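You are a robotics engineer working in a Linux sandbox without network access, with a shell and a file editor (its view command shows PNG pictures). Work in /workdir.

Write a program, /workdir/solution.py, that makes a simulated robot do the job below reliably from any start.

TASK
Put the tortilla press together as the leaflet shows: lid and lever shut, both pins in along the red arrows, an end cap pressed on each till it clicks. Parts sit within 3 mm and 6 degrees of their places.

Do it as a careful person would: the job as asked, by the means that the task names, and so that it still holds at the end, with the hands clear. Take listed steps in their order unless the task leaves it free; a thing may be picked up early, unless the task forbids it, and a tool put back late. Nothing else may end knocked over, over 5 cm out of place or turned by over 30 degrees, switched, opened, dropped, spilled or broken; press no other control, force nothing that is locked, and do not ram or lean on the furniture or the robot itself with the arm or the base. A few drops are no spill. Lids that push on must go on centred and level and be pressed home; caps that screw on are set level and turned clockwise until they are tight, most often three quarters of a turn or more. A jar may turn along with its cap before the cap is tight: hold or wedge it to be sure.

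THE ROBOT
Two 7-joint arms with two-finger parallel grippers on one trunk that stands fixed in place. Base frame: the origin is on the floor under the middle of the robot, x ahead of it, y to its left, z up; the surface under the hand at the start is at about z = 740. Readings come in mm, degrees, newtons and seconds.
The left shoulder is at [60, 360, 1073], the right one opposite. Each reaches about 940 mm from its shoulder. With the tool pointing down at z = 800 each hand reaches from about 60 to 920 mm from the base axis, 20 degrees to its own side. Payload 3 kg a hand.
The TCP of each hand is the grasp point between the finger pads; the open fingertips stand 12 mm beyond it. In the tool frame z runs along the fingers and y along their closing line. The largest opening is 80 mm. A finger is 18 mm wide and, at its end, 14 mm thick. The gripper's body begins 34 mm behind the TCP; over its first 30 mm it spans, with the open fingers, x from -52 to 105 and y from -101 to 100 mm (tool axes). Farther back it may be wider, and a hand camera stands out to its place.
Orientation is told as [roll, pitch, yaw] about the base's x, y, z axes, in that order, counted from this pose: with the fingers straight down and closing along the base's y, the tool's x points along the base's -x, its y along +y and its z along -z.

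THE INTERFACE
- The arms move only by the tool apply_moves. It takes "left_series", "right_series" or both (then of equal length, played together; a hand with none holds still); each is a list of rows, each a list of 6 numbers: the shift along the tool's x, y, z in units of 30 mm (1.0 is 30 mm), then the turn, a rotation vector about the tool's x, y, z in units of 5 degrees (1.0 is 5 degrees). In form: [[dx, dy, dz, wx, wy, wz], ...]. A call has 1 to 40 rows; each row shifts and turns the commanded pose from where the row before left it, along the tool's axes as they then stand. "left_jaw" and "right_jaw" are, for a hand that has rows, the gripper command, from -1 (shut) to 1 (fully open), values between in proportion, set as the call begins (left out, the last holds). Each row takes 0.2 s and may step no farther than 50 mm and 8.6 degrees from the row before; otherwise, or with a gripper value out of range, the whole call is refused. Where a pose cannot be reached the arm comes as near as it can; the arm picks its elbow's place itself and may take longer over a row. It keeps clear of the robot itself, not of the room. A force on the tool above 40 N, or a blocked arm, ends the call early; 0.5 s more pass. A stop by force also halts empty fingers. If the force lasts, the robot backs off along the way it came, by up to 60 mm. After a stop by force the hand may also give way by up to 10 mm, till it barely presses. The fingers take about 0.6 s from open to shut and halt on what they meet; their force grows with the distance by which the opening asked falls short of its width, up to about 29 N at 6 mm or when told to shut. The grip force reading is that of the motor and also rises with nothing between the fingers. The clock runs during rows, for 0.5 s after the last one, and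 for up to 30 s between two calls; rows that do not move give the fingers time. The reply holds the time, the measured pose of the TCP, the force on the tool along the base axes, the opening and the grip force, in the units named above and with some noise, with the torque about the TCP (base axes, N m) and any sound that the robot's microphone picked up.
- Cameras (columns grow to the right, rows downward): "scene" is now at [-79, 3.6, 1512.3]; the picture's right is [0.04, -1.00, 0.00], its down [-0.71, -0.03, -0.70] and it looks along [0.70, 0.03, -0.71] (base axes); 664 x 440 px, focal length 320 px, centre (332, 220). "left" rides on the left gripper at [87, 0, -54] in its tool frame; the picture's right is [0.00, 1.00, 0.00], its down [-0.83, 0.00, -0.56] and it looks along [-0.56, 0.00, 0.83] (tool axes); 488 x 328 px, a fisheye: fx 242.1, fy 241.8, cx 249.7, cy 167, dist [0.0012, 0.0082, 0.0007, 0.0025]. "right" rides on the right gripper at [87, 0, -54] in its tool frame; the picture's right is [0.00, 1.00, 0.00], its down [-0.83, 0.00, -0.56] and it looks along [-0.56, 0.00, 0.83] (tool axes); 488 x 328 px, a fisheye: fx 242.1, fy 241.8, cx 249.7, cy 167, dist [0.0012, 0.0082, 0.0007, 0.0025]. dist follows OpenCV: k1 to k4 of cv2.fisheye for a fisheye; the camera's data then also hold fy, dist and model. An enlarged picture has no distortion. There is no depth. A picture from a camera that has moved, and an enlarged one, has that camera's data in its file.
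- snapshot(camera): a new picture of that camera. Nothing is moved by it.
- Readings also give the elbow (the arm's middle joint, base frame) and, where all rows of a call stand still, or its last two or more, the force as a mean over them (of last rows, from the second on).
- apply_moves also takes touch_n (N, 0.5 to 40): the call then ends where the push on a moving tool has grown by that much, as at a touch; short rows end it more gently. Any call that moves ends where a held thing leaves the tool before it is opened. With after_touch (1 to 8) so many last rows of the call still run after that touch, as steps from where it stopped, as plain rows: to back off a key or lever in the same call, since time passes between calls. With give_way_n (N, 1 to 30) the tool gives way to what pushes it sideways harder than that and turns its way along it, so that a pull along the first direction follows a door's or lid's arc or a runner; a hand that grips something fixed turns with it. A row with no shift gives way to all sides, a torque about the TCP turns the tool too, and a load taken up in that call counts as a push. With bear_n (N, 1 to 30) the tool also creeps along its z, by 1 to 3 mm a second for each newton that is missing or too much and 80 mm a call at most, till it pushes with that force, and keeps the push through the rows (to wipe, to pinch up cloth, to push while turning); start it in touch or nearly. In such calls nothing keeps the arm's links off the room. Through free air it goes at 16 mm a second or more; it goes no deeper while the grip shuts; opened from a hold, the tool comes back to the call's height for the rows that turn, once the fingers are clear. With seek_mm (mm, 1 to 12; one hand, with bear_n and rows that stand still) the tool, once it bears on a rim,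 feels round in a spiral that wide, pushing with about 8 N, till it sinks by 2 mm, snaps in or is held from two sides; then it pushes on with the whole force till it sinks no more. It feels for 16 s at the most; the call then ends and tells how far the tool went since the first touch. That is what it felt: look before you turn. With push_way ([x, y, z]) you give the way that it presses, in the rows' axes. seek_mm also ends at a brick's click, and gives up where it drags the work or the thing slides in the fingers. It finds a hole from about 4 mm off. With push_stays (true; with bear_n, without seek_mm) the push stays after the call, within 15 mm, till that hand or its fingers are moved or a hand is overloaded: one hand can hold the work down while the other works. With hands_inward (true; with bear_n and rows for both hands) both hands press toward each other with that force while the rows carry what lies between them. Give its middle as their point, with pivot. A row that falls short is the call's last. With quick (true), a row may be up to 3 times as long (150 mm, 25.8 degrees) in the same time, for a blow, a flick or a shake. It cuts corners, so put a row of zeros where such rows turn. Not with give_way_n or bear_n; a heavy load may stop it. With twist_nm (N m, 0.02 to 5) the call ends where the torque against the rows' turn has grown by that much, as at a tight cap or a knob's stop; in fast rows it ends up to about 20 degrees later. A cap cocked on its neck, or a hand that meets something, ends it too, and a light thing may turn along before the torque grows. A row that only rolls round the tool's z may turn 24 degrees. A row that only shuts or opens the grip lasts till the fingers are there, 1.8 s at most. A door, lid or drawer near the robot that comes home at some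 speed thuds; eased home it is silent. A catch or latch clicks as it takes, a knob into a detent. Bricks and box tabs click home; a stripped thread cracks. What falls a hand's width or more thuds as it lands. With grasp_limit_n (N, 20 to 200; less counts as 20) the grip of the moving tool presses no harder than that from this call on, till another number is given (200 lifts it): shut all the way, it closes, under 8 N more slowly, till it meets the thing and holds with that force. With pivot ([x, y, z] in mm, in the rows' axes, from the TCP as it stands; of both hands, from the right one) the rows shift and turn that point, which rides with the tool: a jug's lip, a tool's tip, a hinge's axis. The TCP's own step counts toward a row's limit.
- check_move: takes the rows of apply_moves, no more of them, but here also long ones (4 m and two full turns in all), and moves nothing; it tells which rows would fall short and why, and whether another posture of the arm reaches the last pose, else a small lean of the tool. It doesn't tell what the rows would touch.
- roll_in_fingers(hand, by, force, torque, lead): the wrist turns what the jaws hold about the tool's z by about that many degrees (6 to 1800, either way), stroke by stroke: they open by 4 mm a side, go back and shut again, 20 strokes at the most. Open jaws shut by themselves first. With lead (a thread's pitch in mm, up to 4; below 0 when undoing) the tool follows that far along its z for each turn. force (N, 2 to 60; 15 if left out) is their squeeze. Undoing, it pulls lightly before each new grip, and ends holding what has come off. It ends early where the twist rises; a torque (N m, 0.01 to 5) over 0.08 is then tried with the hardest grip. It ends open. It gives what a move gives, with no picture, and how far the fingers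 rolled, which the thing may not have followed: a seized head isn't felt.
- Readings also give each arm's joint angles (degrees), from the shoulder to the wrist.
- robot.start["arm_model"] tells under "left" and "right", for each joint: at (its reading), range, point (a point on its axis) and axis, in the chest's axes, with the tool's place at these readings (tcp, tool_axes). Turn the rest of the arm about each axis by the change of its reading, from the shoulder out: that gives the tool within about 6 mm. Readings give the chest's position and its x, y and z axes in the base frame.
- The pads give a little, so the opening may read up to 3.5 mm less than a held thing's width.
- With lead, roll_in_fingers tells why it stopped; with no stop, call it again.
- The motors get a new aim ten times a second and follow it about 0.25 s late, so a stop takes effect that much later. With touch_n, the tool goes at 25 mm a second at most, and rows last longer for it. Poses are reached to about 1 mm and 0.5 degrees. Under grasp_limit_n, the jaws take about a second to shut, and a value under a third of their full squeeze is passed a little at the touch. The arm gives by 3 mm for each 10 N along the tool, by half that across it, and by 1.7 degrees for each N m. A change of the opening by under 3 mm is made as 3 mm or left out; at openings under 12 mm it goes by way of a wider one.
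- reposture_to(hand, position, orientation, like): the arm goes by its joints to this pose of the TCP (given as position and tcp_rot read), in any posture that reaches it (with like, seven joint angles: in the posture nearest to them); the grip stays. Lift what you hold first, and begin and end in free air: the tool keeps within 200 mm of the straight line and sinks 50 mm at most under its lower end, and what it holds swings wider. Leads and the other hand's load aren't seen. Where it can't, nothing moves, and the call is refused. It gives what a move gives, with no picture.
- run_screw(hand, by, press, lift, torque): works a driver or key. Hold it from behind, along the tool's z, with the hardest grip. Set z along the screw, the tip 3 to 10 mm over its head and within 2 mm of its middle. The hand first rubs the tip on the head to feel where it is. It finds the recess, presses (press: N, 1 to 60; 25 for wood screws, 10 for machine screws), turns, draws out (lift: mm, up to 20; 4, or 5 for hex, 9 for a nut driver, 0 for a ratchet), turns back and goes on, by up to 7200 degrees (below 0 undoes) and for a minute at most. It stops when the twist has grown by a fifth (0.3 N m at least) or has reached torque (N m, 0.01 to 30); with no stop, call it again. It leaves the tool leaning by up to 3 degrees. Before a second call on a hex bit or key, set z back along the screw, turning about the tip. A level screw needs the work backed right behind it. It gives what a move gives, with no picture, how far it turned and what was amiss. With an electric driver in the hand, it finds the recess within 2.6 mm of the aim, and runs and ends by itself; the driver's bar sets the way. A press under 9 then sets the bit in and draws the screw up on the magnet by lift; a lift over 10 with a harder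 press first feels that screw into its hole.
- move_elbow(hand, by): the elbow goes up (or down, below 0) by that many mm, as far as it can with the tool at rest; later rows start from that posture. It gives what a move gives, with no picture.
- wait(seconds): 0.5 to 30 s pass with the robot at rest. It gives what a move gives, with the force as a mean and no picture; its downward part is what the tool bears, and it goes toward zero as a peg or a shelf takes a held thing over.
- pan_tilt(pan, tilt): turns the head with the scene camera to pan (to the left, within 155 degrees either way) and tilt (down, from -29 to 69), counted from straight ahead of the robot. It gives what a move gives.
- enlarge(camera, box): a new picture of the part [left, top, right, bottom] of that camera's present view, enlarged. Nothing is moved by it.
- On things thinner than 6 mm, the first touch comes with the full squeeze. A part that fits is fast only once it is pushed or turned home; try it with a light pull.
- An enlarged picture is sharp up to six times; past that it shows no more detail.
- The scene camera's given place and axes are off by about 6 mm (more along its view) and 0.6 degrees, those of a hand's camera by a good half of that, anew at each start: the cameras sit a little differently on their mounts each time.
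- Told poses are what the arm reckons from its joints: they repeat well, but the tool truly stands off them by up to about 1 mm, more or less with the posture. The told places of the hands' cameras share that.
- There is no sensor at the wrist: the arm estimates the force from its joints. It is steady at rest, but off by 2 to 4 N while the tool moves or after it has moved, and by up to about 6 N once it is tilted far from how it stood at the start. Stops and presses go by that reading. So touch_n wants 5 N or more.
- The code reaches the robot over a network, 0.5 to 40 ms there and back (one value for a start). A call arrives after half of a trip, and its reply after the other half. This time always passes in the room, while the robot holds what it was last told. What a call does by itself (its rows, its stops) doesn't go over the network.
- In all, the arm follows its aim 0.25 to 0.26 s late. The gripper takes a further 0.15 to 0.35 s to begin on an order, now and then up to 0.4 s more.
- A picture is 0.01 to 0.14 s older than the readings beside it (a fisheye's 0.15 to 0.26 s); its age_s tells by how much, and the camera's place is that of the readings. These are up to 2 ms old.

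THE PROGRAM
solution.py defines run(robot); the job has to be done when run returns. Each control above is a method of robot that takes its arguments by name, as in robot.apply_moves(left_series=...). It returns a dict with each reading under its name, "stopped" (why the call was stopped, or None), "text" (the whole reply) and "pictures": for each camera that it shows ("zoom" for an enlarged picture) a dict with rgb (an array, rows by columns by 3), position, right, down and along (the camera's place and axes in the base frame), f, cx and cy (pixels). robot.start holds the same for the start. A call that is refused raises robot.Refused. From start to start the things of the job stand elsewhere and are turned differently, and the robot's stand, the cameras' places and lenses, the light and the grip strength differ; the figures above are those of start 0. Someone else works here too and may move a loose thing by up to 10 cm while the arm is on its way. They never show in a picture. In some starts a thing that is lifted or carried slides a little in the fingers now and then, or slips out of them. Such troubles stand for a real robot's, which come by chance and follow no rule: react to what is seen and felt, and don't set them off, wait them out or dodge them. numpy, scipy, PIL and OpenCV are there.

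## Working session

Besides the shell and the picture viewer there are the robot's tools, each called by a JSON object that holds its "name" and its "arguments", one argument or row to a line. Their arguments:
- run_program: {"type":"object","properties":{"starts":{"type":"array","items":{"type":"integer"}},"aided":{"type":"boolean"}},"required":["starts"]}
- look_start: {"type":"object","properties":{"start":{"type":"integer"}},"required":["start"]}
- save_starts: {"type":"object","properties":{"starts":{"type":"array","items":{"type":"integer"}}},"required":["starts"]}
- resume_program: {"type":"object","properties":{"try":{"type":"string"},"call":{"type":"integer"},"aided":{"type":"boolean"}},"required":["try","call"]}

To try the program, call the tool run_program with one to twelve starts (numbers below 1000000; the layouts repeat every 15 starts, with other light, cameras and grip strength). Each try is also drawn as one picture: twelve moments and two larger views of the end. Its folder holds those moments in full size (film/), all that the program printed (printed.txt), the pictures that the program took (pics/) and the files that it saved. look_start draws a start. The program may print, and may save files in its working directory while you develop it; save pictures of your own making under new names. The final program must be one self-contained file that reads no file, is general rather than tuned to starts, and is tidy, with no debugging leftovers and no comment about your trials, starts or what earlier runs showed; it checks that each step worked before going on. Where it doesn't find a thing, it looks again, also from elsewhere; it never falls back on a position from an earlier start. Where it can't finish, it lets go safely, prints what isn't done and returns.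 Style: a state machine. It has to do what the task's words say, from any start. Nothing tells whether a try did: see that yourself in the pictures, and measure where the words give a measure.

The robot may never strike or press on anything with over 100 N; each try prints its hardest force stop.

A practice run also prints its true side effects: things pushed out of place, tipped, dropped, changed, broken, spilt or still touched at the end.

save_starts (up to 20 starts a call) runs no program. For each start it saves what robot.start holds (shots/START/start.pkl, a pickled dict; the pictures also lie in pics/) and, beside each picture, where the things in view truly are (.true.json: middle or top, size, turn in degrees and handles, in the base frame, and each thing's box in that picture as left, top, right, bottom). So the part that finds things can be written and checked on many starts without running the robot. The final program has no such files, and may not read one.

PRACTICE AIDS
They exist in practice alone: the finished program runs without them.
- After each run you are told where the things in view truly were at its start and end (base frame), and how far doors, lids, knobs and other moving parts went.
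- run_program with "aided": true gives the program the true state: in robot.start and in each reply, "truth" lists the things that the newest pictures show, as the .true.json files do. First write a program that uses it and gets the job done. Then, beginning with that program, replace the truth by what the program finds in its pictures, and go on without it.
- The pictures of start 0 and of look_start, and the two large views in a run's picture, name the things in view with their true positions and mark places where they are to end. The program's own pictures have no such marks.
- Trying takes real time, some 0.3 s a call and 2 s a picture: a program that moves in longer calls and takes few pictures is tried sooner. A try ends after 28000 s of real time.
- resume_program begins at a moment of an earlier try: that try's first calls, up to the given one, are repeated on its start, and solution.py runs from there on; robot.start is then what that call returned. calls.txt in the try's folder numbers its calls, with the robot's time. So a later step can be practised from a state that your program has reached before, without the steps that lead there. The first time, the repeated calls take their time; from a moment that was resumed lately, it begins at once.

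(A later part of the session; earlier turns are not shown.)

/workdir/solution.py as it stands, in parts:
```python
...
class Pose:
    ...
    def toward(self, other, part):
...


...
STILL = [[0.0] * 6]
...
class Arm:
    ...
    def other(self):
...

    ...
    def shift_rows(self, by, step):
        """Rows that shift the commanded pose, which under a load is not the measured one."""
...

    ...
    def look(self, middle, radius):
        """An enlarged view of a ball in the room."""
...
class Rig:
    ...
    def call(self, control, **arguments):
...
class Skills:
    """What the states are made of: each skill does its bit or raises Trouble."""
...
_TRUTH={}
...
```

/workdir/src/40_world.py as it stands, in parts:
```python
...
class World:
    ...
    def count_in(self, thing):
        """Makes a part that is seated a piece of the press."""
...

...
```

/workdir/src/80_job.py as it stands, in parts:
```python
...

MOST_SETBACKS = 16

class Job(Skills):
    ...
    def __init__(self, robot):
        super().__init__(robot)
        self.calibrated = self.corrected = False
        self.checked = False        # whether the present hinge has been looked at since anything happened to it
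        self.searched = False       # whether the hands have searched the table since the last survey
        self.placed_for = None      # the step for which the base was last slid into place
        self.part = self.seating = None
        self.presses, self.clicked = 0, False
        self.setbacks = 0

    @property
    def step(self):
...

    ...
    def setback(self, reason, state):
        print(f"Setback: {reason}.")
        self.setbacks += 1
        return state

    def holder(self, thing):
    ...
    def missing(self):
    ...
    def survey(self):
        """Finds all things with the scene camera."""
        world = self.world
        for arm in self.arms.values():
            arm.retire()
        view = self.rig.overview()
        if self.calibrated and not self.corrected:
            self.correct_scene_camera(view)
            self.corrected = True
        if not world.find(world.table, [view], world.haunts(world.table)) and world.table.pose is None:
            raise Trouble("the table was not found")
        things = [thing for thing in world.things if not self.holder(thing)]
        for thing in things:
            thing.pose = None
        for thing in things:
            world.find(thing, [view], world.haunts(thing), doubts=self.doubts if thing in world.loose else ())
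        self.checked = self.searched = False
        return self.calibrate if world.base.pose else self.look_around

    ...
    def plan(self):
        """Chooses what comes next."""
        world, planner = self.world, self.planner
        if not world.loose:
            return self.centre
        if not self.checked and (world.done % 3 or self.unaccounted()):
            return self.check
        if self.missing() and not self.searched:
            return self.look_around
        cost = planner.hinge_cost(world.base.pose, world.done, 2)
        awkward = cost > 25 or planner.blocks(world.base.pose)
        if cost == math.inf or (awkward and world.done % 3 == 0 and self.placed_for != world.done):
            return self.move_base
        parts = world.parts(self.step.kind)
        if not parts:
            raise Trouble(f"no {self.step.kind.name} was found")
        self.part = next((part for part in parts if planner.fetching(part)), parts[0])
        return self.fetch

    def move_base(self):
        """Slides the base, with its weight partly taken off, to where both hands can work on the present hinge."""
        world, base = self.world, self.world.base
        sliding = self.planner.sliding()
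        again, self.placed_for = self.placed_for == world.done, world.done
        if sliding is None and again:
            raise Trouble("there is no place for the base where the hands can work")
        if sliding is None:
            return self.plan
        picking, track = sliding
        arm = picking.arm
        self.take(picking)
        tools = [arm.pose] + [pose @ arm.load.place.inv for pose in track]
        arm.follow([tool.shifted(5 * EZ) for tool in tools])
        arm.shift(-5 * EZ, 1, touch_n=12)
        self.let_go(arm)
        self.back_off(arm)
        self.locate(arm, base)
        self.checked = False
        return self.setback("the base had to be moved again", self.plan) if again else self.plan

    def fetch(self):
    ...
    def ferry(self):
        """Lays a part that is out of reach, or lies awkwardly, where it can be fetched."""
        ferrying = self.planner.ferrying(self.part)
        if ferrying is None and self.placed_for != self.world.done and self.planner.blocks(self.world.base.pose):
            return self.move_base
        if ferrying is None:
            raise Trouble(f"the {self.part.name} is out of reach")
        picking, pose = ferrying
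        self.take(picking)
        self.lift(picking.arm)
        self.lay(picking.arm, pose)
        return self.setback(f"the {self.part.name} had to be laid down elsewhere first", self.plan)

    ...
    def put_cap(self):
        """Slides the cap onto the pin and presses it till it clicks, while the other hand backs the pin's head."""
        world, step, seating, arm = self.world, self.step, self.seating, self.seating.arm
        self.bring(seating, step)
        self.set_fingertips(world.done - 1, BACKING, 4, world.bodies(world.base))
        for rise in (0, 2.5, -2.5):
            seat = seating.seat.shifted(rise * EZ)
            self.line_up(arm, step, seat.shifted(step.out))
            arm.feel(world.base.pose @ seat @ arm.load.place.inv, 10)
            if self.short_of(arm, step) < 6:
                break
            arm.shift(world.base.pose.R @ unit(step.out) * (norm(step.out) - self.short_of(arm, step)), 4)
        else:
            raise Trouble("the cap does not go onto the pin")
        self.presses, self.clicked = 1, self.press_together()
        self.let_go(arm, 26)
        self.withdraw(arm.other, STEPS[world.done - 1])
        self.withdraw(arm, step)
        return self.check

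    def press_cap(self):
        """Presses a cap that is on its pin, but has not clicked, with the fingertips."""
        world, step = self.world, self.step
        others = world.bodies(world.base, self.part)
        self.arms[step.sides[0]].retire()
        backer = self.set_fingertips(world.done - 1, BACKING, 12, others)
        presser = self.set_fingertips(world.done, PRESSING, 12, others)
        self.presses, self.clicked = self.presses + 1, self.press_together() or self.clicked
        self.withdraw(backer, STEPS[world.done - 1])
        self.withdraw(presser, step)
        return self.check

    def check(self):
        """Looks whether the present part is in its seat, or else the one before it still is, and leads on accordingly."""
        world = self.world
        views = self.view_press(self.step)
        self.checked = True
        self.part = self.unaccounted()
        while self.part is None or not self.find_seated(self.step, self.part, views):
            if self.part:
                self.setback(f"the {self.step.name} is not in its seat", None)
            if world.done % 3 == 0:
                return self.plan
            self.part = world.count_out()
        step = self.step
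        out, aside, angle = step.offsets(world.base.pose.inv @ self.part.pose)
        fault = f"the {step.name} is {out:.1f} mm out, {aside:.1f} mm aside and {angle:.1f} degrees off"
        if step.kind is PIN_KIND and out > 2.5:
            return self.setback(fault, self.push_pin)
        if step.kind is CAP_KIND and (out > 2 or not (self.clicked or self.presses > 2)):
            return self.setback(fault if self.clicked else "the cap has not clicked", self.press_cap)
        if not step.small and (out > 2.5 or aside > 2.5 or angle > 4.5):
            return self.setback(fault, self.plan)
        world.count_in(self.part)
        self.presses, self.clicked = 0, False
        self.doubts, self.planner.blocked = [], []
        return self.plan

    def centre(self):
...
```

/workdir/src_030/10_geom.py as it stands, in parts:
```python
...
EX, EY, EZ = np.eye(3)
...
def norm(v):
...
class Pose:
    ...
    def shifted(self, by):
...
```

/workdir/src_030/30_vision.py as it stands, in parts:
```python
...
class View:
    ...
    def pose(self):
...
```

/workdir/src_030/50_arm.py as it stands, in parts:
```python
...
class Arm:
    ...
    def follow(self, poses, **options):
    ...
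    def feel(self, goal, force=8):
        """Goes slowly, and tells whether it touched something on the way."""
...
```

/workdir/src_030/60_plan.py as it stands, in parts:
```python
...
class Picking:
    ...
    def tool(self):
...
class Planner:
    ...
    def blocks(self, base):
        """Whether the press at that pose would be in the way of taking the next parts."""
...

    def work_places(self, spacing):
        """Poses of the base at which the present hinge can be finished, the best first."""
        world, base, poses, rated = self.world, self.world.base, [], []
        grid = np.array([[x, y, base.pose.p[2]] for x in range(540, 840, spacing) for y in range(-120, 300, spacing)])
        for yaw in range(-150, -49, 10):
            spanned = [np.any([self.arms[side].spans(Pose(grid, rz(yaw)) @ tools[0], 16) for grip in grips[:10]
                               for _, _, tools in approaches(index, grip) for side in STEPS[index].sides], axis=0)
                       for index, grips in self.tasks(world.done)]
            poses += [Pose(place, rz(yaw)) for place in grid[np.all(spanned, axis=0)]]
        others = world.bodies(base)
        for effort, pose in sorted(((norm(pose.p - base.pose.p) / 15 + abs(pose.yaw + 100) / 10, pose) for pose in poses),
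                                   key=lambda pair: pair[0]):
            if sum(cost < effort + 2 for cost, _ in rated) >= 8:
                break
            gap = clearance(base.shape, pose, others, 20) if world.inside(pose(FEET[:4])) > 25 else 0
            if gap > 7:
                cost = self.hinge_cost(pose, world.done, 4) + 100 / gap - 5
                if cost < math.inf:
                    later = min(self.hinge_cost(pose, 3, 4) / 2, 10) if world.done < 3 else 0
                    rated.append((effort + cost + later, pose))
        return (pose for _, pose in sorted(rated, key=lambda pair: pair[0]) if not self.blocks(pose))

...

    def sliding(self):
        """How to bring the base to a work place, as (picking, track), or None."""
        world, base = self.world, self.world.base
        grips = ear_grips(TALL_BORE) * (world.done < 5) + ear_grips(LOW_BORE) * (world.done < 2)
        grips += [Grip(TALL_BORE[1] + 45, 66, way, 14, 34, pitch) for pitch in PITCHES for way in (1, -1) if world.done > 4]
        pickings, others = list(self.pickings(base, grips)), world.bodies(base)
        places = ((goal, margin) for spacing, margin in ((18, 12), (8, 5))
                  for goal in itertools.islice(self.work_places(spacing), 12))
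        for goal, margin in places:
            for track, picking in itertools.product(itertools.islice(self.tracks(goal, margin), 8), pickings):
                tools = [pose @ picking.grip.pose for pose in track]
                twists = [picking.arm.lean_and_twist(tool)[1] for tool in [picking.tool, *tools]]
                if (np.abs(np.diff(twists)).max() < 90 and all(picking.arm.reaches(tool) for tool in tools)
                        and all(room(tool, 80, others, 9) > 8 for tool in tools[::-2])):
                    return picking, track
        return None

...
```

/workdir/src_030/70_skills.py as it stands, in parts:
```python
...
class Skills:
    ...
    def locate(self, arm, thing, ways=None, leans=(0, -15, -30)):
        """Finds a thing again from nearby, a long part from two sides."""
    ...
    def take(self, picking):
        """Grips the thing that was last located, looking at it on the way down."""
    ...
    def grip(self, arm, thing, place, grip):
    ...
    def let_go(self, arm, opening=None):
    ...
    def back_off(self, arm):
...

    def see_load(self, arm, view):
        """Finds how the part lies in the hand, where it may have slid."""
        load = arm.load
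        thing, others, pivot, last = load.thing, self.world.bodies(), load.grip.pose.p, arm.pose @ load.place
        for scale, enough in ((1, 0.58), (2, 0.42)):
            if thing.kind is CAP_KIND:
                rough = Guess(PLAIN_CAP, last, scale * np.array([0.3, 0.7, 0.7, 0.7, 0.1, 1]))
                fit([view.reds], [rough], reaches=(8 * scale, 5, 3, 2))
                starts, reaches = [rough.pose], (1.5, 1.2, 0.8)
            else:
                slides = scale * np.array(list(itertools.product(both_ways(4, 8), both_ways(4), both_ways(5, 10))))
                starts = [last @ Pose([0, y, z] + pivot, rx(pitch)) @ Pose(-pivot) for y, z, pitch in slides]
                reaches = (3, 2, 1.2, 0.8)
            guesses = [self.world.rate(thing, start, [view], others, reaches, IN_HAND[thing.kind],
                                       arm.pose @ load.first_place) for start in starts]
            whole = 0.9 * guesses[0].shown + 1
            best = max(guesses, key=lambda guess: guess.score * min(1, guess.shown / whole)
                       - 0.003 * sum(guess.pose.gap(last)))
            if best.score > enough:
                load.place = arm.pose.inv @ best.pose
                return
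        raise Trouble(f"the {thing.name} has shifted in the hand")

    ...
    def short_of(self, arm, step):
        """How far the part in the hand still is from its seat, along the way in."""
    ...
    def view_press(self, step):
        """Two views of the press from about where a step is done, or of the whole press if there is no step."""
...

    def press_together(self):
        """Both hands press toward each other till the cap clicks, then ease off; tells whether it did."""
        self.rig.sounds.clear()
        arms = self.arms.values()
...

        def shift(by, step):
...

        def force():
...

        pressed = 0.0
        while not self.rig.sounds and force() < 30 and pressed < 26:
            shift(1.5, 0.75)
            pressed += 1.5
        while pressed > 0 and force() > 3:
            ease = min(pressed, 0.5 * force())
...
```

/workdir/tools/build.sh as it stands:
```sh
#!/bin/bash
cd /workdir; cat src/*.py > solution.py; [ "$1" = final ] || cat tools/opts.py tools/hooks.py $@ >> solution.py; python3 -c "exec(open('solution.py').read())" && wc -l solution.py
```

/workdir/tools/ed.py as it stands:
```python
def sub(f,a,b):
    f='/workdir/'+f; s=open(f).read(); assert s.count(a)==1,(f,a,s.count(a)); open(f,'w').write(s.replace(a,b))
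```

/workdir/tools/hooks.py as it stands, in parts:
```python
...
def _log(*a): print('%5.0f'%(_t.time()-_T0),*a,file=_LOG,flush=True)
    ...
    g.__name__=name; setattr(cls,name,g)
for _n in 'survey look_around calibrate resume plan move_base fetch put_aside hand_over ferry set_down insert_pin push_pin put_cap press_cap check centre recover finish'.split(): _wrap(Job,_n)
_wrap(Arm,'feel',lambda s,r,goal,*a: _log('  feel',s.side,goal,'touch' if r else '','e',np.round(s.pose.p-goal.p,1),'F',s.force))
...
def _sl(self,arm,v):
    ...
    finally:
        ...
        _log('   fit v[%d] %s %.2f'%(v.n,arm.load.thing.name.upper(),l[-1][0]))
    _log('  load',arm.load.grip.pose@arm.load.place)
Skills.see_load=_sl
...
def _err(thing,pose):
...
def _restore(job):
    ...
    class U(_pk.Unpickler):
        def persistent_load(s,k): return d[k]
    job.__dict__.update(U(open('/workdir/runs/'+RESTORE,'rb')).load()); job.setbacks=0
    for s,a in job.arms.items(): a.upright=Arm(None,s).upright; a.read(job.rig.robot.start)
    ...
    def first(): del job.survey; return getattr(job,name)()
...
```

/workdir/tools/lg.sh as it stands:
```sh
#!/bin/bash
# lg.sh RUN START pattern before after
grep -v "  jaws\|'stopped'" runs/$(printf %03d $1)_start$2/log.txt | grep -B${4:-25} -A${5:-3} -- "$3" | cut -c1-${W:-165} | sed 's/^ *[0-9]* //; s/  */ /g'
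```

```bash
cd /workdir && python3 - <<'E'
import sys; sys.path.insert(0,'tools')
from ed import sub
S='src/70_skills.py'; J='src/80_job.py'; P='src/60_plan.py'
sub(S,'''    def press_together(self):
        """Both hands press toward each other till the cap clicks, then ease off; tells whether it did."""''','''    def press_together(self, most):
        """Both hands press toward each other till the cap clicks or gives way, then ease off; tells whether it clicked."""''')
sub(S,'''        pressed = 0.0
        while not self.rig.sounds and force() < 30 and pressed < 26:
            shift(1.5, 0.75)
            pressed += 1.5
''','''        pressed = peak = 0.0
        while not self.rig.sounds and force() < most and pressed < 26 and (peak < 10 or force() > peak):
            peak = max(peak, force())
            shift(1.5, 0.75)
            pressed += 1.5
''')
sub(J,'''            arm.feel(world.base.pose @ seat @ arm.load.place.inv, 10)
            if self.short_of(arm, step) < 6:
                break
''','''            goal = world.base.pose @ seat @ arm.load.place.inv
            touched = arm.feel(goal, 10)
            if self.short_of(arm, step) < 6:
                break
''')
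sub(J,'''        self.presses, self.clicked = 1, self.press_together()
''','''        if not touched:
            arm.shift((arm.pose.p - goal.p) * EZ)       # follow the pin, so that the cap does not jam on it
        self.presses, self.clicked = 1, self.press_together(21)
''')
sub(J,'self.press_together() or self.clicked','self.press_together(30) or self.clicked')
# uncover
sub(P,'''    def work_places(self, spacing):
        """Poses of the base at which the present hinge can be finished, the best first."""
        world, base, poses, rated = self.world, self.world.base, [], []
        grid = np.array([[x, y, base.pose.p[2]] for x in range(540, 840, spacing) for y in range(-120, 300, spacing)])
''','''    def work_places(self, spacing, away):
        """Poses of the base, at least so far away, at which the present hinge can be finished, the best first."""
        world, base, poses, rated = self.world, self.world.base, [], []
        grid = np.array([[x, y, base.pose.p[2]] for x in range(540, 840, spacing) for y in range(-120, 300, spacing)])
        grid = grid[np.linalg.norm(grid - base.pose.p, axis=1) >= away]
''')
sub(P,'''    def sliding(self):
''','''    def sliding(self, away=0):
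''')
sub(P,'self.work_places(spacing), 12','self.work_places(spacing, away), 12')
sub(J,'''        picking, track = sliding
        arm = picking.arm
        self.take(picking)
        tools = [arm.pose] + [pose @ arm.load.place.inv for pose in track]
        arm.follow([tool.shifted(5 * EZ) for tool in tools])
        arm.shift(-5 * EZ, 1, touch_n=12)
        self.let_go(arm)
        self.back_off(arm)
        self.locate(arm, base)
        self.checked = False
        return self.setback("the base had to be moved again", self.plan) if again else self.plan
''','''        self.slide(*sliding)
        self.checked = False
        return self.setback("the base had to be moved again", self.plan) if again else self.plan

    def uncover(self):
        """Slides the base well away, as a small part that can't be found or taken may lie under it or close by."""
        self.stuck, self.doubts = 0, []
        sliding = next(filter(None, map(self.planner.sliding, (120, 80, 40))), None)
        if sliding is None:
            return self.plan
        self.slide(*sliding)
        return self.survey
''')
sub(J,'''        """Slides the base, with its weight partly taken off, to where both hands can work on the present hinge."""
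        world, base = self.world, self.world.base
        sliding = self.planner.sliding()
        again, self.placed_for = self.placed_for == world.done, world.done
''','''        """Slides the base to where both hands can work on the present hinge."""
        sliding = self.planner.sliding()
        again, self.placed_for = self.placed_for == self.world.done, self.world.done
''')
sub(S,'''    def see_load(self, arm, view):''','''    def slide(self, picking, track):
        """Slides the base along a track, with its weight partly taken off."""
        arm = picking.arm
        self.take(picking)
        tools = [arm.pose] + [pose @ arm.load.place.inv for pose in track]
        arm.follow([tool.shifted(5 * EZ) for tool in tools])
        arm.shift(-5 * EZ, 1, touch_n=12)
        self.let_go(arm)
        self.back_off(arm)
        self.locate(arm, self.world.base)

    def see_load(self, arm, view):''')
sub(J,'''        if ferrying is None and self.placed_for != self.world.done and self.planner.blocks(self.world.base.pose):
            return self.move_base
''','')
sub(J,'''        self.setbacks = 0
''','''        self.setbacks = self.stuck = 0      # in all, and since the last step was done
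''')
sub(J,'''        self.setbacks += 1
''','''        self.setbacks += 1
        self.stuck += 1
''')
sub(J,'''        if self.missing() and not self.searched:
''','''        if self.step.small and self.stuck > 3:
            return self.uncover
        if self.missing() and not self.searched:
''')
sub(J,'''        world.count_in(self.part)
        self.presses, self.clicked = 0, False
        self.doubts, self.planner.blocked = [], []
''','''        world.count_in(self.part)
        self.presses, self.clicked = 0, False
        if world.done > reached:
            self.stuck, self.doubts, self.planner.blocked = 0, [], []
''')
sub(J,'''        world = self.world
        views = self.view_press(self.step)
''','''        world, reached = self.world, self.world.done
        views = self.view_press(self.step)
''')
sub('tools/hooks.py',"plan move_base fetch","plan move_base uncover fetch")
sub('tools/hooks.py',"job.setbacks=0","job.setbacks=job.stuck=0")
E
sed -i 's/^MOST_SETBACKS = 16/MOST_SETBACKS = 20/' src/80_job.py; ls runs/031_start70/states | grep put_cap; ls runs/026_start60/states | grep put_cap;  for s in 70 79 86 87 89; do echo $s $(grep -n "out of reach\|not where" runs/031_start$s/log.txt | head -1) $(grep "^ *[0-9]* PLAN" runs/031_start$s/log.txt | tail -4 | awk '{print $6}'); done
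```

```text
292_put_cap.pkl
370_put_cap.pkl
658_put_cap.pkl
400_put_cap.pkl
70 1044: 1156 >> Setback: the cap is out of reach. 820 835 841 857
79 600: 806 >> Setback: the base is not where it was seen. 843 850 867 874
86 288: 388 >> Setback: the pin is not where it was seen. 553 560 578 585
87 695: 1036 >> Setback: the cap is out of reach. 813 819 834 840
89 506: 763 >> Setback: the pin is out of reach. 762 769 786 793
```

```bash
cd /workdir && python3 - <<'E'
import sys; sys.path.insert(0,'tools')
from ed import sub
sub('tools/hooks.py','''    job.__dict__.update(U(open('/workdir/runs/'+RESTORE,'rb')).load()); job.setbacks=job.stuck=0
''','''    global RESTORE
    S={p:U(open('/workdir/runs/'+p,'rb')).load() for p in RESTORE}; st=job.rig.robot.start
    RESTORE=min(S,key=lambda p:sum(norm(a.told.p-st[s+'_position']) for s,a in S[p]['arms'].items())+norm(S[p]['arms']['left'].joints-st['left_joint angles'])); _log(RESTORE)
    job.__dict__.update(S[RESTORE]); job.setbacks=0; job.stuck=STUCK
''')
E
cat > tools/opts.py <<'E'
RESTORE=['031_start70/states/658_put_cap.pkl','026_start60/states/400_put_cap.pkl']; DROPS=[]; SEED=0; STUCK=0
E
tools/build.sh
```

```text
2288 solution.py
```

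{"name": "resume_program", "arguments": {
  "try": "031_start70",
  "call": 658,
  "aided": true
}}

```text
start 70: the program crashed; ended at 1032 s after 0 calls; force stops 0; side effects: press cap1 is still touched; picture: runs/032_start70/film.png
truly, at the start (base frame, mm): press base middle [727.0, 59.0, 776.0], turned 88.0 degrees; press lid middle [811.0, 302.0, 753.0], turned -87.0 degrees; press lever middle [712.0, -249.0, 762.0], turned -82.0 degrees; hinge pin middle [654.0, -121.0, 770.0], turned 9.0 degrees; hinge pin middle [723.0, -110.0, 770.0], turned 9.0 degrees; end cap middle [650.0, 334.0, 769.0], turned 161.0 degrees; end cap middle [631.0, 277.0, 769.0], turned 161.0 degrees; lever rest middle [718.0, -280.0, 751.0], turned -64.0 degrees; pin rest middle [689.0, -118.0, 755.0], turned -81.0 degrees; cap rest middle [642.0, 305.0, 751.0], turned -109.0 degrees
truly, at the end (base frame, mm): press base middle [683.0, 110.0, 776.0], turned -101.0 degrees; press lid middle [698.0, 107.0, 781.0], turned -102.0 degrees; press lever middle [684.0, 111.0, 808.0], turned -101.0 degrees; hinge pin middle [780.0, 91.0, 782.0], turned -11.0 degrees; hinge pin middle [586.0, 129.0, 800.0], turned 169.0 degrees; end cap middle [786.0, 123.0, 782.0], turned -11.0 degrees; end cap middle [631.0, 277.0, 794.0], turned 159.0 degrees; cap rest middle [642.0, 305.0, 751.0], turned -109.0 degrees; pin rest middle [689.0, -118.0, 755.0], turned -81.0 degrees
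Traceback (most recent call last):
  File "solution.py", line 2279, in run
    if RESTORE: _restore(job)
                ~~~~~~~~^^^^^
  File "solution.py", line 2262, in _restore
    RESTORE=min(S,key=lambda p:sum(norm(a.told.p-st[s+'_position']) for s,a in S[p]['arms'].items())+norm(S[p]['arms']['left'].joints-st['left_joint angles'])); _log(RESTORE)
  File "solution.py", line 2262, in <lambda>
    RESTORE=min(S,key=lambda p:sum(norm(a.told.p-st[s+'_position']) for s,a in S[p]['arms'].items())+norm(S[p]['arms']['left'].joints-st['left_joint angles'])); _log(RESTORE)
                                                                                                          ^^^^^^^^^^^^^^^^^^^^^^^^^^^
AttributeError: 'Arm' object has no attribute 'joints'
```

```bash
cd /workdir; ls runs | tail -2; W=150 tools/lg.sh 32 70 "both" 3 3 | grep -v "fit v\|ears" | head -30
```

```text
031_start89
032_start70
```

```bash
cd /workdir && python3 - <<'E'
import sys; sys.path.insert(0,'tools')
from ed import sub
sub('tools/hooks.py',"+norm(S[p]['arms']['left'].joints-st['left_joint angles'])","+norm(getattr(S[p]['arms']['left'],'joints',np.zeros(7))-st['left_joint angles'])/100")
E
tools/build.sh
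```

```text
2288 solution.py
```

{"name": "resume_program", "arguments": {
  "try": "031_start70",
  "call": 658,
  "aided": true
}}

```text
start 70: the program ran to its end; ended at 1193 s after 98 calls; force stops 0; side effects: none; picture: runs/033_start70/film.png
truly, at the start (base frame, mm): press base middle [727.0, 59.0, 776.0], turned 88.0 degrees; press lid middle [811.0, 302.0, 753.0], turned -87.0 degrees; press lever middle [712.0, -249.0, 762.0], turned -82.0 degrees; hinge pin middle [654.0, -121.0, 770.0], turned 9.0 degrees; hinge pin middle [723.0, -110.0, 770.0], turned 9.0 degrees; end cap middle [650.0, 334.0, 769.0], turned 161.0 degrees; end cap middle [631.0, 277.0, 769.0], turned 161.0 degrees; lever rest middle [718.0, -280.0, 751.0], turned -64.0 degrees; pin rest middle [689.0, -118.0, 755.0], turned -81.0 degrees; cap rest middle [642.0, 305.0, 751.0], turned -109.0 degrees
truly, at the end (base frame, mm): press base middle [683.0, 111.0, 776.0], turned -102.0 degrees; press lid middle [699.0, 108.0, 781.0], turned -103.0 degrees; press lever middle [685.0, 112.0, 808.0], turned -102.0 degrees; hinge pin middle [780.0, 90.0, 782.0], turned -12.0 degrees; hinge pin middle [586.0, 132.0, 800.0], turned 168.0 degrees; end cap middle [787.0, 122.0, 782.0], turned -12.0 degrees; end cap middle [593.0, 164.0, 800.0], turned 168.0 degrees; cap rest middle [642.0, 305.0, 751.0], turned -109.0 degrees; lever rest middle [718.0, -280.0, 751.0], turned -64.0 degrees
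Setback: the cap has not clicked.
The lid lies 0.1 mm and the lever 0.4 mm off the middle.
The press is put together.
```

```bash
cd /workdir; ls runs | tail -2; W=150 tools/lg.sh 33 70 "both" 3 3 | grep -v "fit v\|ears" | head -40
```

```text
032_start70
033_start70
 feel left (593.4, 169.5, 811.9 | 179.7, -36.4, -100.8) e [-0. 0.6 -0.8] F [ 0.75 6.29 -5.98]
 both (array([593.5, 169.9, 810.7]), array([ 1.23, 7.12, -3.23]), 16.8) (array([574.3, 80.1, 807.8]), array([ 1. , -6.16, 0.71]), 0.0)
 both (array([593.7, 170.1, 810.7]), array([ 1.28, 10.73, -3.5 ]), 16.8) (array([574.7, 80.6, 807.8]), array([-0.91, -9.13, 1.04]), 0.0)
 both (array([593.8, 170.2, 810.8]), array([ 1.56, 13.71, -4.37]), 16.8) (array([575.1, 81. , 807.9]), array([ -2.05, -11.84, 1.76]), 0.0)
 both (array([593.7, 169.6, 811. ]), array([ 1.65, 15.42, -6.02]), 16.8) (array([575.3, 81.5, 807.7]), array([ -1.73, -13.78, 1.53]), 0.0)
 both (array([593.8, 169.6, 811. ]), array([ 1.04, 18.42, -4.56]), 16.8) (array([575.4, 81.6, 807.7]), array([ -4.69, -17.42, 2.94]), 0.0)
 both (array([593.9, 169.6, 811.2]), array([ 2.64, 19.55, -4.34]), 16.8) (array([575.8, 82.3, 807.5]), array([ -5.69, -19.55, 3.4 ]), 0.0)
 both (array([594.4, 169.3, 811.6]), array([ 2.42, 21.02, -4.56]), 16.8) (array([576.1, 83.1, 807.8]), array([ -6.12, -22.61, 4.19]), 0.0)
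 both (array([593.6, 168.9, 811.3]), array([ 0.74, 1.99, -3.21]), 16.8) (array([574.4, 80.4, 807.8]), array([ 1.33, -0.32, 0.98]), 0.0)
CHECK done 5 call 705 MB 118
 travel left (576.9, 120.2, 904.9 | -180.0, 0.0, -156.4) e [ 0.6 0.6 -0.3]
 travel left (581.5, 142.8, 904.9 | 180.0, 0.0, 133.6) e [ 0.2 -0.9 0.7]
--
 feel left (601.6, 203.7, 804.4 | 179.8, -35.1, -101.8) e [-0.1 -0. 0.2] F [ 2.36 1. -0.02]
 feel left (597.9, 186.1, 804.4 | 179.8, -35.1, -101.8) e [ 0.4 2.1 -0.5] F [ 2.91 6.05 -1.68]
 both (array([598.3, 188.1, 804.3]), array([ 3.18, 8.04, -1.42]), 0.0) (array([576. , 83.1, 806.4]), array([ 0.02, -6.4 , 0.74]), 0.0)
 both (array([598.6, 188.1, 803.9]), array([ 3.13, 9.72, -1.44]), 0.0) (array([576.1, 83.3, 806.4]), array([ -1.71, -10.91, 1.96]), 0.0)
 both (array([598.4, 188.2, 804.4]), array([ 3.73, 11.6 , -1.74]), 0.0) (array([576.4, 83.3, 806.2]), array([ -3.55, -14.67, 2.45]), 0.0)
 both (array([598.9, 187.8, 804.7]), array([ 4.09, 14.56, -1.12]), 0.0) (array([576.6, 83.7, 806.1]), array([ -5.12, -19.05, 3.64]), 0.0)
 ! {'heard': 'snap'}
 both (array([598.6, 187.6, 804.8]), array([ 4.86, 16.09, -1.58]), 0.0) (array([576.8, 84. , 805.9]), array([ -5.64, -21.37, 3.79]), 0.0)
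 both (array([598.3, 187.9, 804. ]), array([ 2.15, 3.77, -2.53]), 0.0) (array([575.9, 83.9, 806.2]), array([ 2.45, -3.66, 0.5 ]), 0.0)
CHECK done 5 call 742 MB 121
 travel left (577.9, 122.5, 903.0 | -180.0, 0.0, -156.9) e [-0.2 0.2 0.2]
 travel left (582.7, 145.1, 903.0 | 180.0, 0.0, 133.1) e [-0.3 -0. -0.1]
```

```bash
cd /workdir && W=150 tools/lg.sh 33 70 "seated cap" 0 0; tools/build.sh; cat >> solution.py <<'E'
def _pt(self,most):
    arms=list(self.arms.values()); L=self.arms['left']
    ways = {arm.side: arm.sign * self.world.base.pose.R[:, 0] for arm in arms}
    def shift(by): self.rig.call("apply_moves", **{arm.side + "_series": arm.shift_rows(by * ways[arm.side], .75) + STILL * 3 for arm in arms})
    for k in range(5): shift(1.5)
    for v in [-EZ,-EZ,-EZ,3*EZ,EZ,EZ,-2*EZ]:
        L.shift(v,1); _log('wig',v,L.pose,L.force,L.other.force,self.rig.sounds)
        if self.rig.sounds: break
    shift(-7.5); raise SystemExit
Skills.press_together=_pt
E
```

```text
 seated cap of the lever True (-33.8, -101.3, 61.8 | 0.9, -0.0, -90.6) [1.3 1.2 1.1]
--
 seated cap of the lever True (-31.5, -100.7, 61.2 | 0.6, -0.0, -90.5) [-1. 0.4 0.8]
2288 solution.py
```

{"name": "resume_program", "arguments": {
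  "try": "031_start70",
  "call": 658,
  "aided": true
}}

```text
start 70: the program ran to its end; ended at 1087 s after 39 calls; force stops 0; side effects: press cap1 is still touched; picture: runs/034_start70/film.png
truly, at the start (base frame, mm): press base middle [727.0, 59.0, 776.0], turned 88.0 degrees; press lid middle [811.0, 302.0, 753.0], turned -87.0 degrees; press lever middle [712.0, -249.0, 762.0], turned -82.0 degrees; hinge pin middle [654.0, -121.0, 770.0], turned 9.0 degrees; hinge pin middle [723.0, -110.0, 770.0], turned 9.0 degrees; end cap middle [650.0, 334.0, 769.0], turned 161.0 degrees; end cap middle [631.0, 277.0, 769.0], turned 161.0 degrees; lever rest middle [718.0, -280.0, 751.0], turned -64.0 degrees; pin rest middle [689.0, -118.0, 755.0], turned -81.0 degrees; cap rest middle [642.0, 305.0, 751.0], turned -109.0 degrees
truly, at the end (base frame, mm): press base middle [683.0, 110.0, 776.0], turned -102.0 degrees; press lid middle [698.0, 107.0, 781.0], turned -102.0 degrees; press lever middle [685.0, 111.0, 808.0], turned -102.0 degrees; hinge pin middle [780.0, 90.0, 782.0], turned -12.0 degrees; hinge pin middle [586.0, 130.0, 801.0], turned 168.0 degrees; end cap middle [787.0, 123.0, 782.0], turned -12.0 degrees; end cap middle [593.0, 163.0, 802.0], turned -158.0 degrees; cap rest middle [642.0, 305.0, 751.0], turned -109.0 degrees; pin rest middle [689.0, -118.0, 755.0], turned -81.0 degrees; lever rest middle [718.0, -280.0, 751.0], turned -64.0 degrees
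```

```bash
cd /workdir && W=170 tools/lg.sh 34 70 "both\|wig" 2 1 | grep -v "fit v\|ears" | head -40
```

```text
 feel left (593.5, 169.4, 811.9 | 179.7, -36.1, -101.0) e [-0.1 1. -1.1] F [ 1.22 4.85 -5.55]
 both (array([593.5, 170.1, 810.5]), array([ 1.11, 6.14, -3.1 ]), 16.8) (array([574.9, 79.8, 807.8]), array([ 1.06, -6.11, 1.44]), 0.0)
 both (array([593.8, 170.4, 810.5]), array([ 1.11, 10.17, -2.99]), 16.8) (array([575.3, 80.6, 807.9]), array([-0.52, -9.28, 1.54]), 0.0)
 both (array([593.9, 170.5, 810.5]), array([ 0.32, 12.1 , -2.87]), 16.8) (array([575.7, 80.9, 807.9]), array([ -2.28, -12.11, 2.25]), 0.0)
 both (array([593.8, 169.6, 810.9]), array([ 1.76, 14.81, -4.1 ]), 16.8) (array([575.8, 81.3, 808. ]), array([ -3.36, -15.24, 2.9 ]), 0.0)
 both (array([594.1, 170. , 811. ]), array([ 1.48, 15.92, -4.2 ]), 16.8) (array([576. , 81.8, 807.9]), array([ -4.22, -17.54, 2.93]), 0.0)
wig [-0. -0. -1.] (594.2, 170.1, 811.0 | 179.6, -35.8, -100.8) [ 1.51 15.93 -4.26] [ -4.16 -17.44 2.91] ['snap']
 both (array([593.9, 170.1, 809.9]), array([ 1.03, 4.55, -2.25]), 16.8) (array([575.4, 80.5, 807.9]), array([ 1.66, -0.54, -0.33]), 0.0)
END calls 697 {'apply_moves': (31, 47), 'wait': (4, 3), 'enlarge': (4, 3)}
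```

```bash
cd /workdir && tools/build.sh; cat >> solution.py <<'E'
def _pt(self,most):
    self.rig.sounds.clear()
    arms=list(self.arms.values()); L=self.arms['left']
    ways = {arm.side: arm.sign * self.world.base.pose.R[:, 0] for arm in arms}
    def shift(by): self.rig.call("apply_moves", **{arm.side + "_series": arm.shift_rows(by * ways[arm.side], .75) + STILL * 3 for arm in arms})
    def pic():
        v=L.look(L.pose.p,40); _log(v.n,[t for k,t in _TRUTH.items() if 'end cap' in k[0] and t['centre'][2]>790])
    pic()
    for k in range(5): shift(1.5)
    pic()
    for v in [-EZ,-EZ,-EZ,3*EZ,EZ,EZ,-2*EZ]:
        L.shift(v,1); _log('wig',v,L.pose,L.force,L.other.force,self.rig.sounds)
        if self.rig.sounds: break
    pic()
    shift(-7.5); raise SystemExit
Skills.press_together=_pt
E
```

```text
2288 solution.py
```

{"name": "resume_program", "arguments": {
  "try": "031_start70",
  "call": 658,
  "aided": true
}}

```text
start 70: the program ran to its end; ended at 1097 s after 51 calls; force stops 0; side effects: press cap1 is still touched; picture: runs/035_start70/film.png
truly, at the start (base frame, mm): press base middle [727.0, 59.0, 776.0], turned 88.0 degrees; press lid middle [811.0, 302.0, 753.0], turned -87.0 degrees; press lever middle [712.0, -249.0, 762.0], turned -82.0 degrees; hinge pin middle [654.0, -121.0, 770.0], turned 9.0 degrees; hinge pin middle [723.0, -110.0, 770.0], turned 9.0 degrees; end cap middle [650.0, 334.0, 769.0], turned 161.0 degrees; end cap middle [631.0, 277.0, 769.0], turned 161.0 degrees; lever rest middle [718.0, -280.0, 751.0], turned -64.0 degrees; pin rest middle [689.0, -118.0, 755.0], turned -81.0 degrees; cap rest middle [642.0, 305.0, 751.0], turned -109.0 degrees
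truly, at the end (base frame, mm): press base middle [683.0, 110.0, 776.0], turned -101.0 degrees; press lid middle [698.0, 107.0, 781.0], turned -102.0 degrees; press lever middle [684.0, 111.0, 808.0], turned -101.0 degrees; hinge pin middle [780.0, 90.0, 782.0], turned -11.0 degrees; hinge pin middle [586.0, 130.0, 801.0], turned 168.0 degrees; end cap middle [787.0, 123.0, 782.0], turned -11.0 degrees; end cap middle [593.0, 162.0, 802.0], turned -156.0 degrees; cap rest middle [642.0, 305.0, 751.0], turned -109.0 degrees; pin rest middle [689.0, -118.0, 755.0], turned -81.0 degrees; lever rest middle [718.0, -280.0, 751.0], turned -64.0 degrees
```

```bash
cd /workdir && W=270 tools/lg.sh 35 70 "both\|wig" 2 1 | grep -v "fit v\|ears" | head -40; ls runs/035_start70/views/*.jpg; python3 tools/views.py 35_70 4 0.8 2 3 4 5
```

```text
 feel left (593.6, 169.5, 811.9 | 179.7, -36.5, -100.9) e [-0.2 1. -0.8] F [ 1.43 4.38 -5.82]
4 [{'name': 'end cap', 'centre': [592.0, 163.0, 802.0], 'size': [18.0, 18.0, 16.0], 'yaw': -153.0, 'tilt': 82, 'foot_top_z': [791.0, 814.0]}]
 both (array([593.9, 170.3, 810.4]), array([ 0.32, 6.8 , -3.68]), 16.8) (array([574.4, 79.7, 807.4]), array([ 0.15, -6.21, 1.11]), 0.0)
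 both (array([593.6, 170.6, 810.5]), array([ 2.36, 7.59, -4.77]), 16.8) (array([575.1, 80.4, 807.3]), array([-1.6 , -8.66, 1.8 ]), 0.0)
 both (array([593.9, 170.4, 810.7]), array([ 1.96, 11.44, -6.16]), 16.8) (array([575.1, 80.5, 807.3]), array([ -2.43, -10.92, 2.21]), 0.0)
 both (array([594. , 170.2, 810.7]), array([ 2.42, 12.72, -4.87]), 16.8) (array([575.7, 81.4, 807.5]), array([ -2.95, -13.61, 1.83]), 0.0)
 both (array([594. , 170.2, 810.7]), array([ 1.8 , 15.21, -4.91]), 16.8) (array([575.7, 81.5, 807.5]), array([ -3.83, -16.3 , 2.43]), 0.0)
5 [{'name': 'end cap', 'centre': [593.0, 163.0, 802.0], 'size': [18.0, 18.0, 16.0], 'yaw': -154.0, 'tilt': 82, 'foot_top_z': [791.0, 814.0]}]
wig [-0. -0. -1.] (594.4, 170.2, 810.9 | 179.8, -36.4, -100.4) [ 2.01 15.08 -4.99] [ -3.84 -16.19 2.39] []
wig [-0. -0. -1.] (594.9, 170.1, 810.6 | 179.8, -36.4, -100.4) [ 1.56 15.18 -3.09] [ -3.78 -16.13 2.4 ] []
wig [-0. -0. -1.] (594.9, 170.2, 810.1 | 179.9, -36.4, -100.4) [ 3.08 14.55 -1.76] [ -3.87 -15.99 2.61] []
wig [0. 0. 3.] (594.9, 170.4, 811.0 | 179.7, -36.3, -100.3) [ 2.3 15.22 -6.45] [ -3.52 -15.83 2.22] []
wig [0. 0. 1.] (594.9, 170.5, 811.1 | 179.7, -36.3, -100.3) [ 2.11 15.41 -6.42] [ -3.19 -15.81 0.97] []
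wig [0. 0. 1.] (595.2, 170.6, 812.0 | 179.8, -36.2, -100.2) [ 4.32 15.86 -9.54] [ -3.82 -16.15 1.97] []
wig [-0. -0. -2.] (594.7, 170.6, 811.0 | 179.8, -36.3, -100.3) [ 3.64 16.68 -6.43] [ -4.01 -16.17 1.28] []
6 [{'name': 'end cap', 'centre': [593.0, 163.0, 803.0], 'size': [18.0, 18.0, 16.0], 'yaw': -153.0, 'tilt': 82, 'foot_top_z': [791.0, 814.0]}]
 both (array([594.3, 170.2, 811.3]), array([ 1.44, 2.16, -3.69]), 16.8) (array([574.5, 80.4, 807.5]), array([ 1.88, -0.67, 0.39]), 0.0)
END calls 709 {'apply_moves': (37, 56), 'wait': (7, 6), 'enlarge': (7, 5)}
runs/035_start70/views/0.jpg
runs/035_start70/views/1.jpg
runs/035_start70/views/2.jpg
runs/035_start70/views/3.jpg
runs/035_start70/views/4.jpg
runs/035_start70/views/5.jpg
runs/035_start70/views/6.jpg
```

```bash
cd /workdir && tools/build.sh; cat >> solution.py <<'E'
def _pt(self,most): raise SystemExit
Skills.press_together=_pt
_look=Arm.look
def _lk(self,*a):
    v=_look(self,*a); _log('truth',v.n,self.side,self.pose,[(t['centre'],t.get('yaw'),t.get('tilt'),t['foot_top_z']) for k,t in _TRUTH.items() if k[0] in ('end cap','hinge pin') and t['centre'][2]>790]); return v
Arm.look=_lk
_feel=Arm.feel
def _fl(self,goal,force=8):
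    if self.side=='left' and force==10:
        s=self.pose
        for part in (0.3,0.45,0.6,0.75,0.9):
            _feel(self,s.toward(goal,part),10); self.look(self.pose.p,40)
    r=_feel(self,goal,force)
    if self.side=='left' and force==10: self.look(self.pose.p,40)
    return r
Arm.feel=_fl
E
```

```text
2288 solution.py
```

{"name": "resume_program", "arguments": {
  "try": "031_start70",
  "call": 658,
  "aided": true
}}

```text
start 70: the program ran to its end; ended at 1086 s after 49 calls; force stops 0; side effects: press pin1 is still touched; press cap1 is still touched; picture: runs/036_start70/film.png
truly, at the start (base frame, mm): press base middle [727.0, 59.0, 776.0], turned 88.0 degrees; press lid middle [811.0, 302.0, 753.0], turned -87.0 degrees; press lever middle [712.0, -249.0, 762.0], turned -82.0 degrees; hinge pin middle [654.0, -121.0, 770.0], turned 9.0 degrees; hinge pin middle [723.0, -110.0, 770.0], turned 9.0 degrees; end cap middle [650.0, 334.0, 769.0], turned 161.0 degrees; end cap middle [631.0, 277.0, 769.0], turned 161.0 degrees; lever rest middle [718.0, -280.0, 751.0], turned -64.0 degrees; pin rest middle [689.0, -118.0, 755.0], turned -81.0 degrees; cap rest middle [642.0, 305.0, 751.0], turned -109.0 degrees
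truly, at the end (base frame, mm): press base middle [682.0, 110.0, 776.0], turned -101.0 degrees; press lid middle [698.0, 107.0, 781.0], turned -101.0 degrees; press lever middle [684.0, 110.0, 809.0], turned -101.0 degrees; hinge pin middle [780.0, 91.0, 782.0], turned -11.0 degrees; hinge pin middle [586.0, 129.0, 802.0], turned 169.0 degrees; end cap middle [786.0, 123.0, 782.0], turned -11.0 degrees; end cap middle [592.0, 162.0, 803.0], turned -151.0 degrees; cap rest middle [642.0, 305.0, 751.0], turned -109.0 degrees; pin rest middle [689.0, -118.0, 755.0], turned -81.0 degrees; lever rest middle [718.0, -280.0, 751.0], turned -64.0 degrees
```

```bash
cd /workdir && W=230 tools/lg.sh 36 70 "truth\|feel left\|load" 0 0 | grep -v "^--"; python3 tools/views.py 36_70 4 0.8 0 2 3 4 5 6 7 8
```

```text
truth 0 left (597.5, 191.9, 846.8 | 179.6, -35.0, -101.4) [([586.0, 129.0, 800.0], 169.0, 90, [790.0, 811.0]), ([596.0, 184.0, 839.0], 172.0, 89, [828.0, 849.0])]
 load (0.1, 0.0, -0.5 | 0.2, 0.0, -0.2)
truth 1 right (569.3, 49.3, 855.8 | 179.6, 24.7, -101.5) [([586.0, 129.0, 800.0], 169.0, 90, [790.0, 811.0]), ([596.0, 184.0, 839.0], 172.0, 89, [828.0, 849.0])]
 feel left (596.2, 186.7, 812.1 | 179.7, -35.0, -101.1) e [ 0.3 -0.4 -0.4] F [ 2.77 -0.72 -0.3 ]
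truth 2 left (596.6, 186.5, 811.7 | 179.6, -34.9, -101.0) [([586.0, 130.0, 800.0], 169.0, 90, [790.0, 811.0]), ([595.0, 179.0, 804.0], 173.0, 89, [793.0, 814.0])]
 load (0.1, -0.2, -0.8 | -1.3, 0.0, -0.3)
truth 3 left (597.0, 188.0, 811.4 | -179.9, -36.4, -101.2) [([586.0, 130.0, 800.0], 169.0, 90, [790.0, 811.0]), ([596.0, 180.0, 804.0], 164.0, 91, [793.0, 814.0])]
 load (-0.0, -0.2, -0.8 | -1.3, 0.0, -0.3)
 feel left (595.6, 182.4, 812.0 | 179.6, -36.5, -100.9) e [ 0. 0.3 -0.1] F [ 0.95 1.27 -1.14]
truth 4 left (595.7, 182.7, 812.0 | 179.5, -36.5, -100.8) [([586.0, 130.0, 800.0], 169.0, 90, [790.0, 811.0]), ([594.0, 175.0, 804.0], 163.0, 91, [794.0, 815.0])]
 feel left (595.2, 179.6, 811.9 | 179.6, -36.5, -100.9) e [-0.2 0. 0. ] F [ 1.17 0.62 -0.84]
truth 5 left (594.8, 179.8, 812.0 | 179.5, -36.5, -100.8) [([586.0, 130.0, 801.0], 169.0, 89, [790.0, 812.0]), ([593.0, 172.0, 804.0], 163.0, 91, [794.0, 815.0])]
 feel left (594.8, 176.8, 811.9 | 179.6, -36.5, -100.9) e [ 0.1 0.4 -0.2] F [ 1.82 2.79 -2.07]
truth 6 left (594.9, 177.2, 811.6 | 179.4, -36.4, -100.8) [([586.0, 129.0, 801.0], 168.0, 89, [790.0, 812.0]), ([594.0, 169.0, 804.0], 171.0, 90, [793.0, 814.0])]
 feel left (594.4, 174.0, 811.9 | 179.6, -36.5, -100.9) e [ 0.3 -0. -0. ] F [ 2.19 2.29 -4.01]
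truth 7 left (594.9, 174.1, 812.0 | -179.9, -36.5, -101.2) [([586.0, 129.0, 801.0], 168.0, 89, [790.0, 812.0]), ([593.0, 166.0, 803.0], -149.0, 81, [792.0, 815.0])]
 feel left (593.9, 171.2, 811.9 | 179.7, -36.5, -101.0) e [-0. 0.1 -0.7] F [ 2.88 2.98 -6.01]
truth 8 left (594.0, 171.3, 810.9 | 179.5, -36.6, -100.8) [([586.0, 129.0, 801.0], 169.0, 89, [791.0, 811.0]), ([592.0, 163.0, 802.0], -150.0, 81, [791.0, 814.0])]
 feel left (593.7, 169.4, 811.8 | 179.7, -36.5, -101.0) e [0. 0.6 0.2] F [ 3.11 5. -8.11]
truth 9 left (593.6, 170.0, 811.7 | 180.0, -36.3, -101.0) [([586.0, 129.0, 802.0], 169.0, 89, [792.0, 812.0]), ([592.0, 162.0, 803.0], -151.0, 81, [792.0, 815.0])]
```

```bash
cd /workdir && python3 - <<'E'
import sys; sys.path.insert(0,'tools')
from ed import sub
J='src/80_job.py'
sub(J,'''            goal = world.base.pose @ seat @ arm.load.place.inv
            touched = arm.feel(goal, 10)
''','''            arm.feel(world.base.pose @ seat @ arm.load.place.inv, 10)
''')
sub(J,'''        if not touched:
            arm.shift((arm.pose.p - goal.p) * EZ)       # follow the pin, so that the cap does not jam on it
''','')
sub('tools/hooks.py','''    _log('  load',arm.load.grip.pose@arm.load.place)''','''    _log('  load',arm.load.grip.pose@arm.load.place,arm.load.thing.name,_err(arm.load.thing,arm.pose@arm.load.place),'basez %.1f'%self.world.base.pose.p[2])''')
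E
cat > tools/opts.py <<'E'
RESTORE=None; DROPS=[]; SEED=0; STUCK=0
E
tools/build.sh; rm -rf src_030 src_029; cp -r src src_037; rm -rf runs/03[2-6]_*
```

```text
2285 solution.py
```

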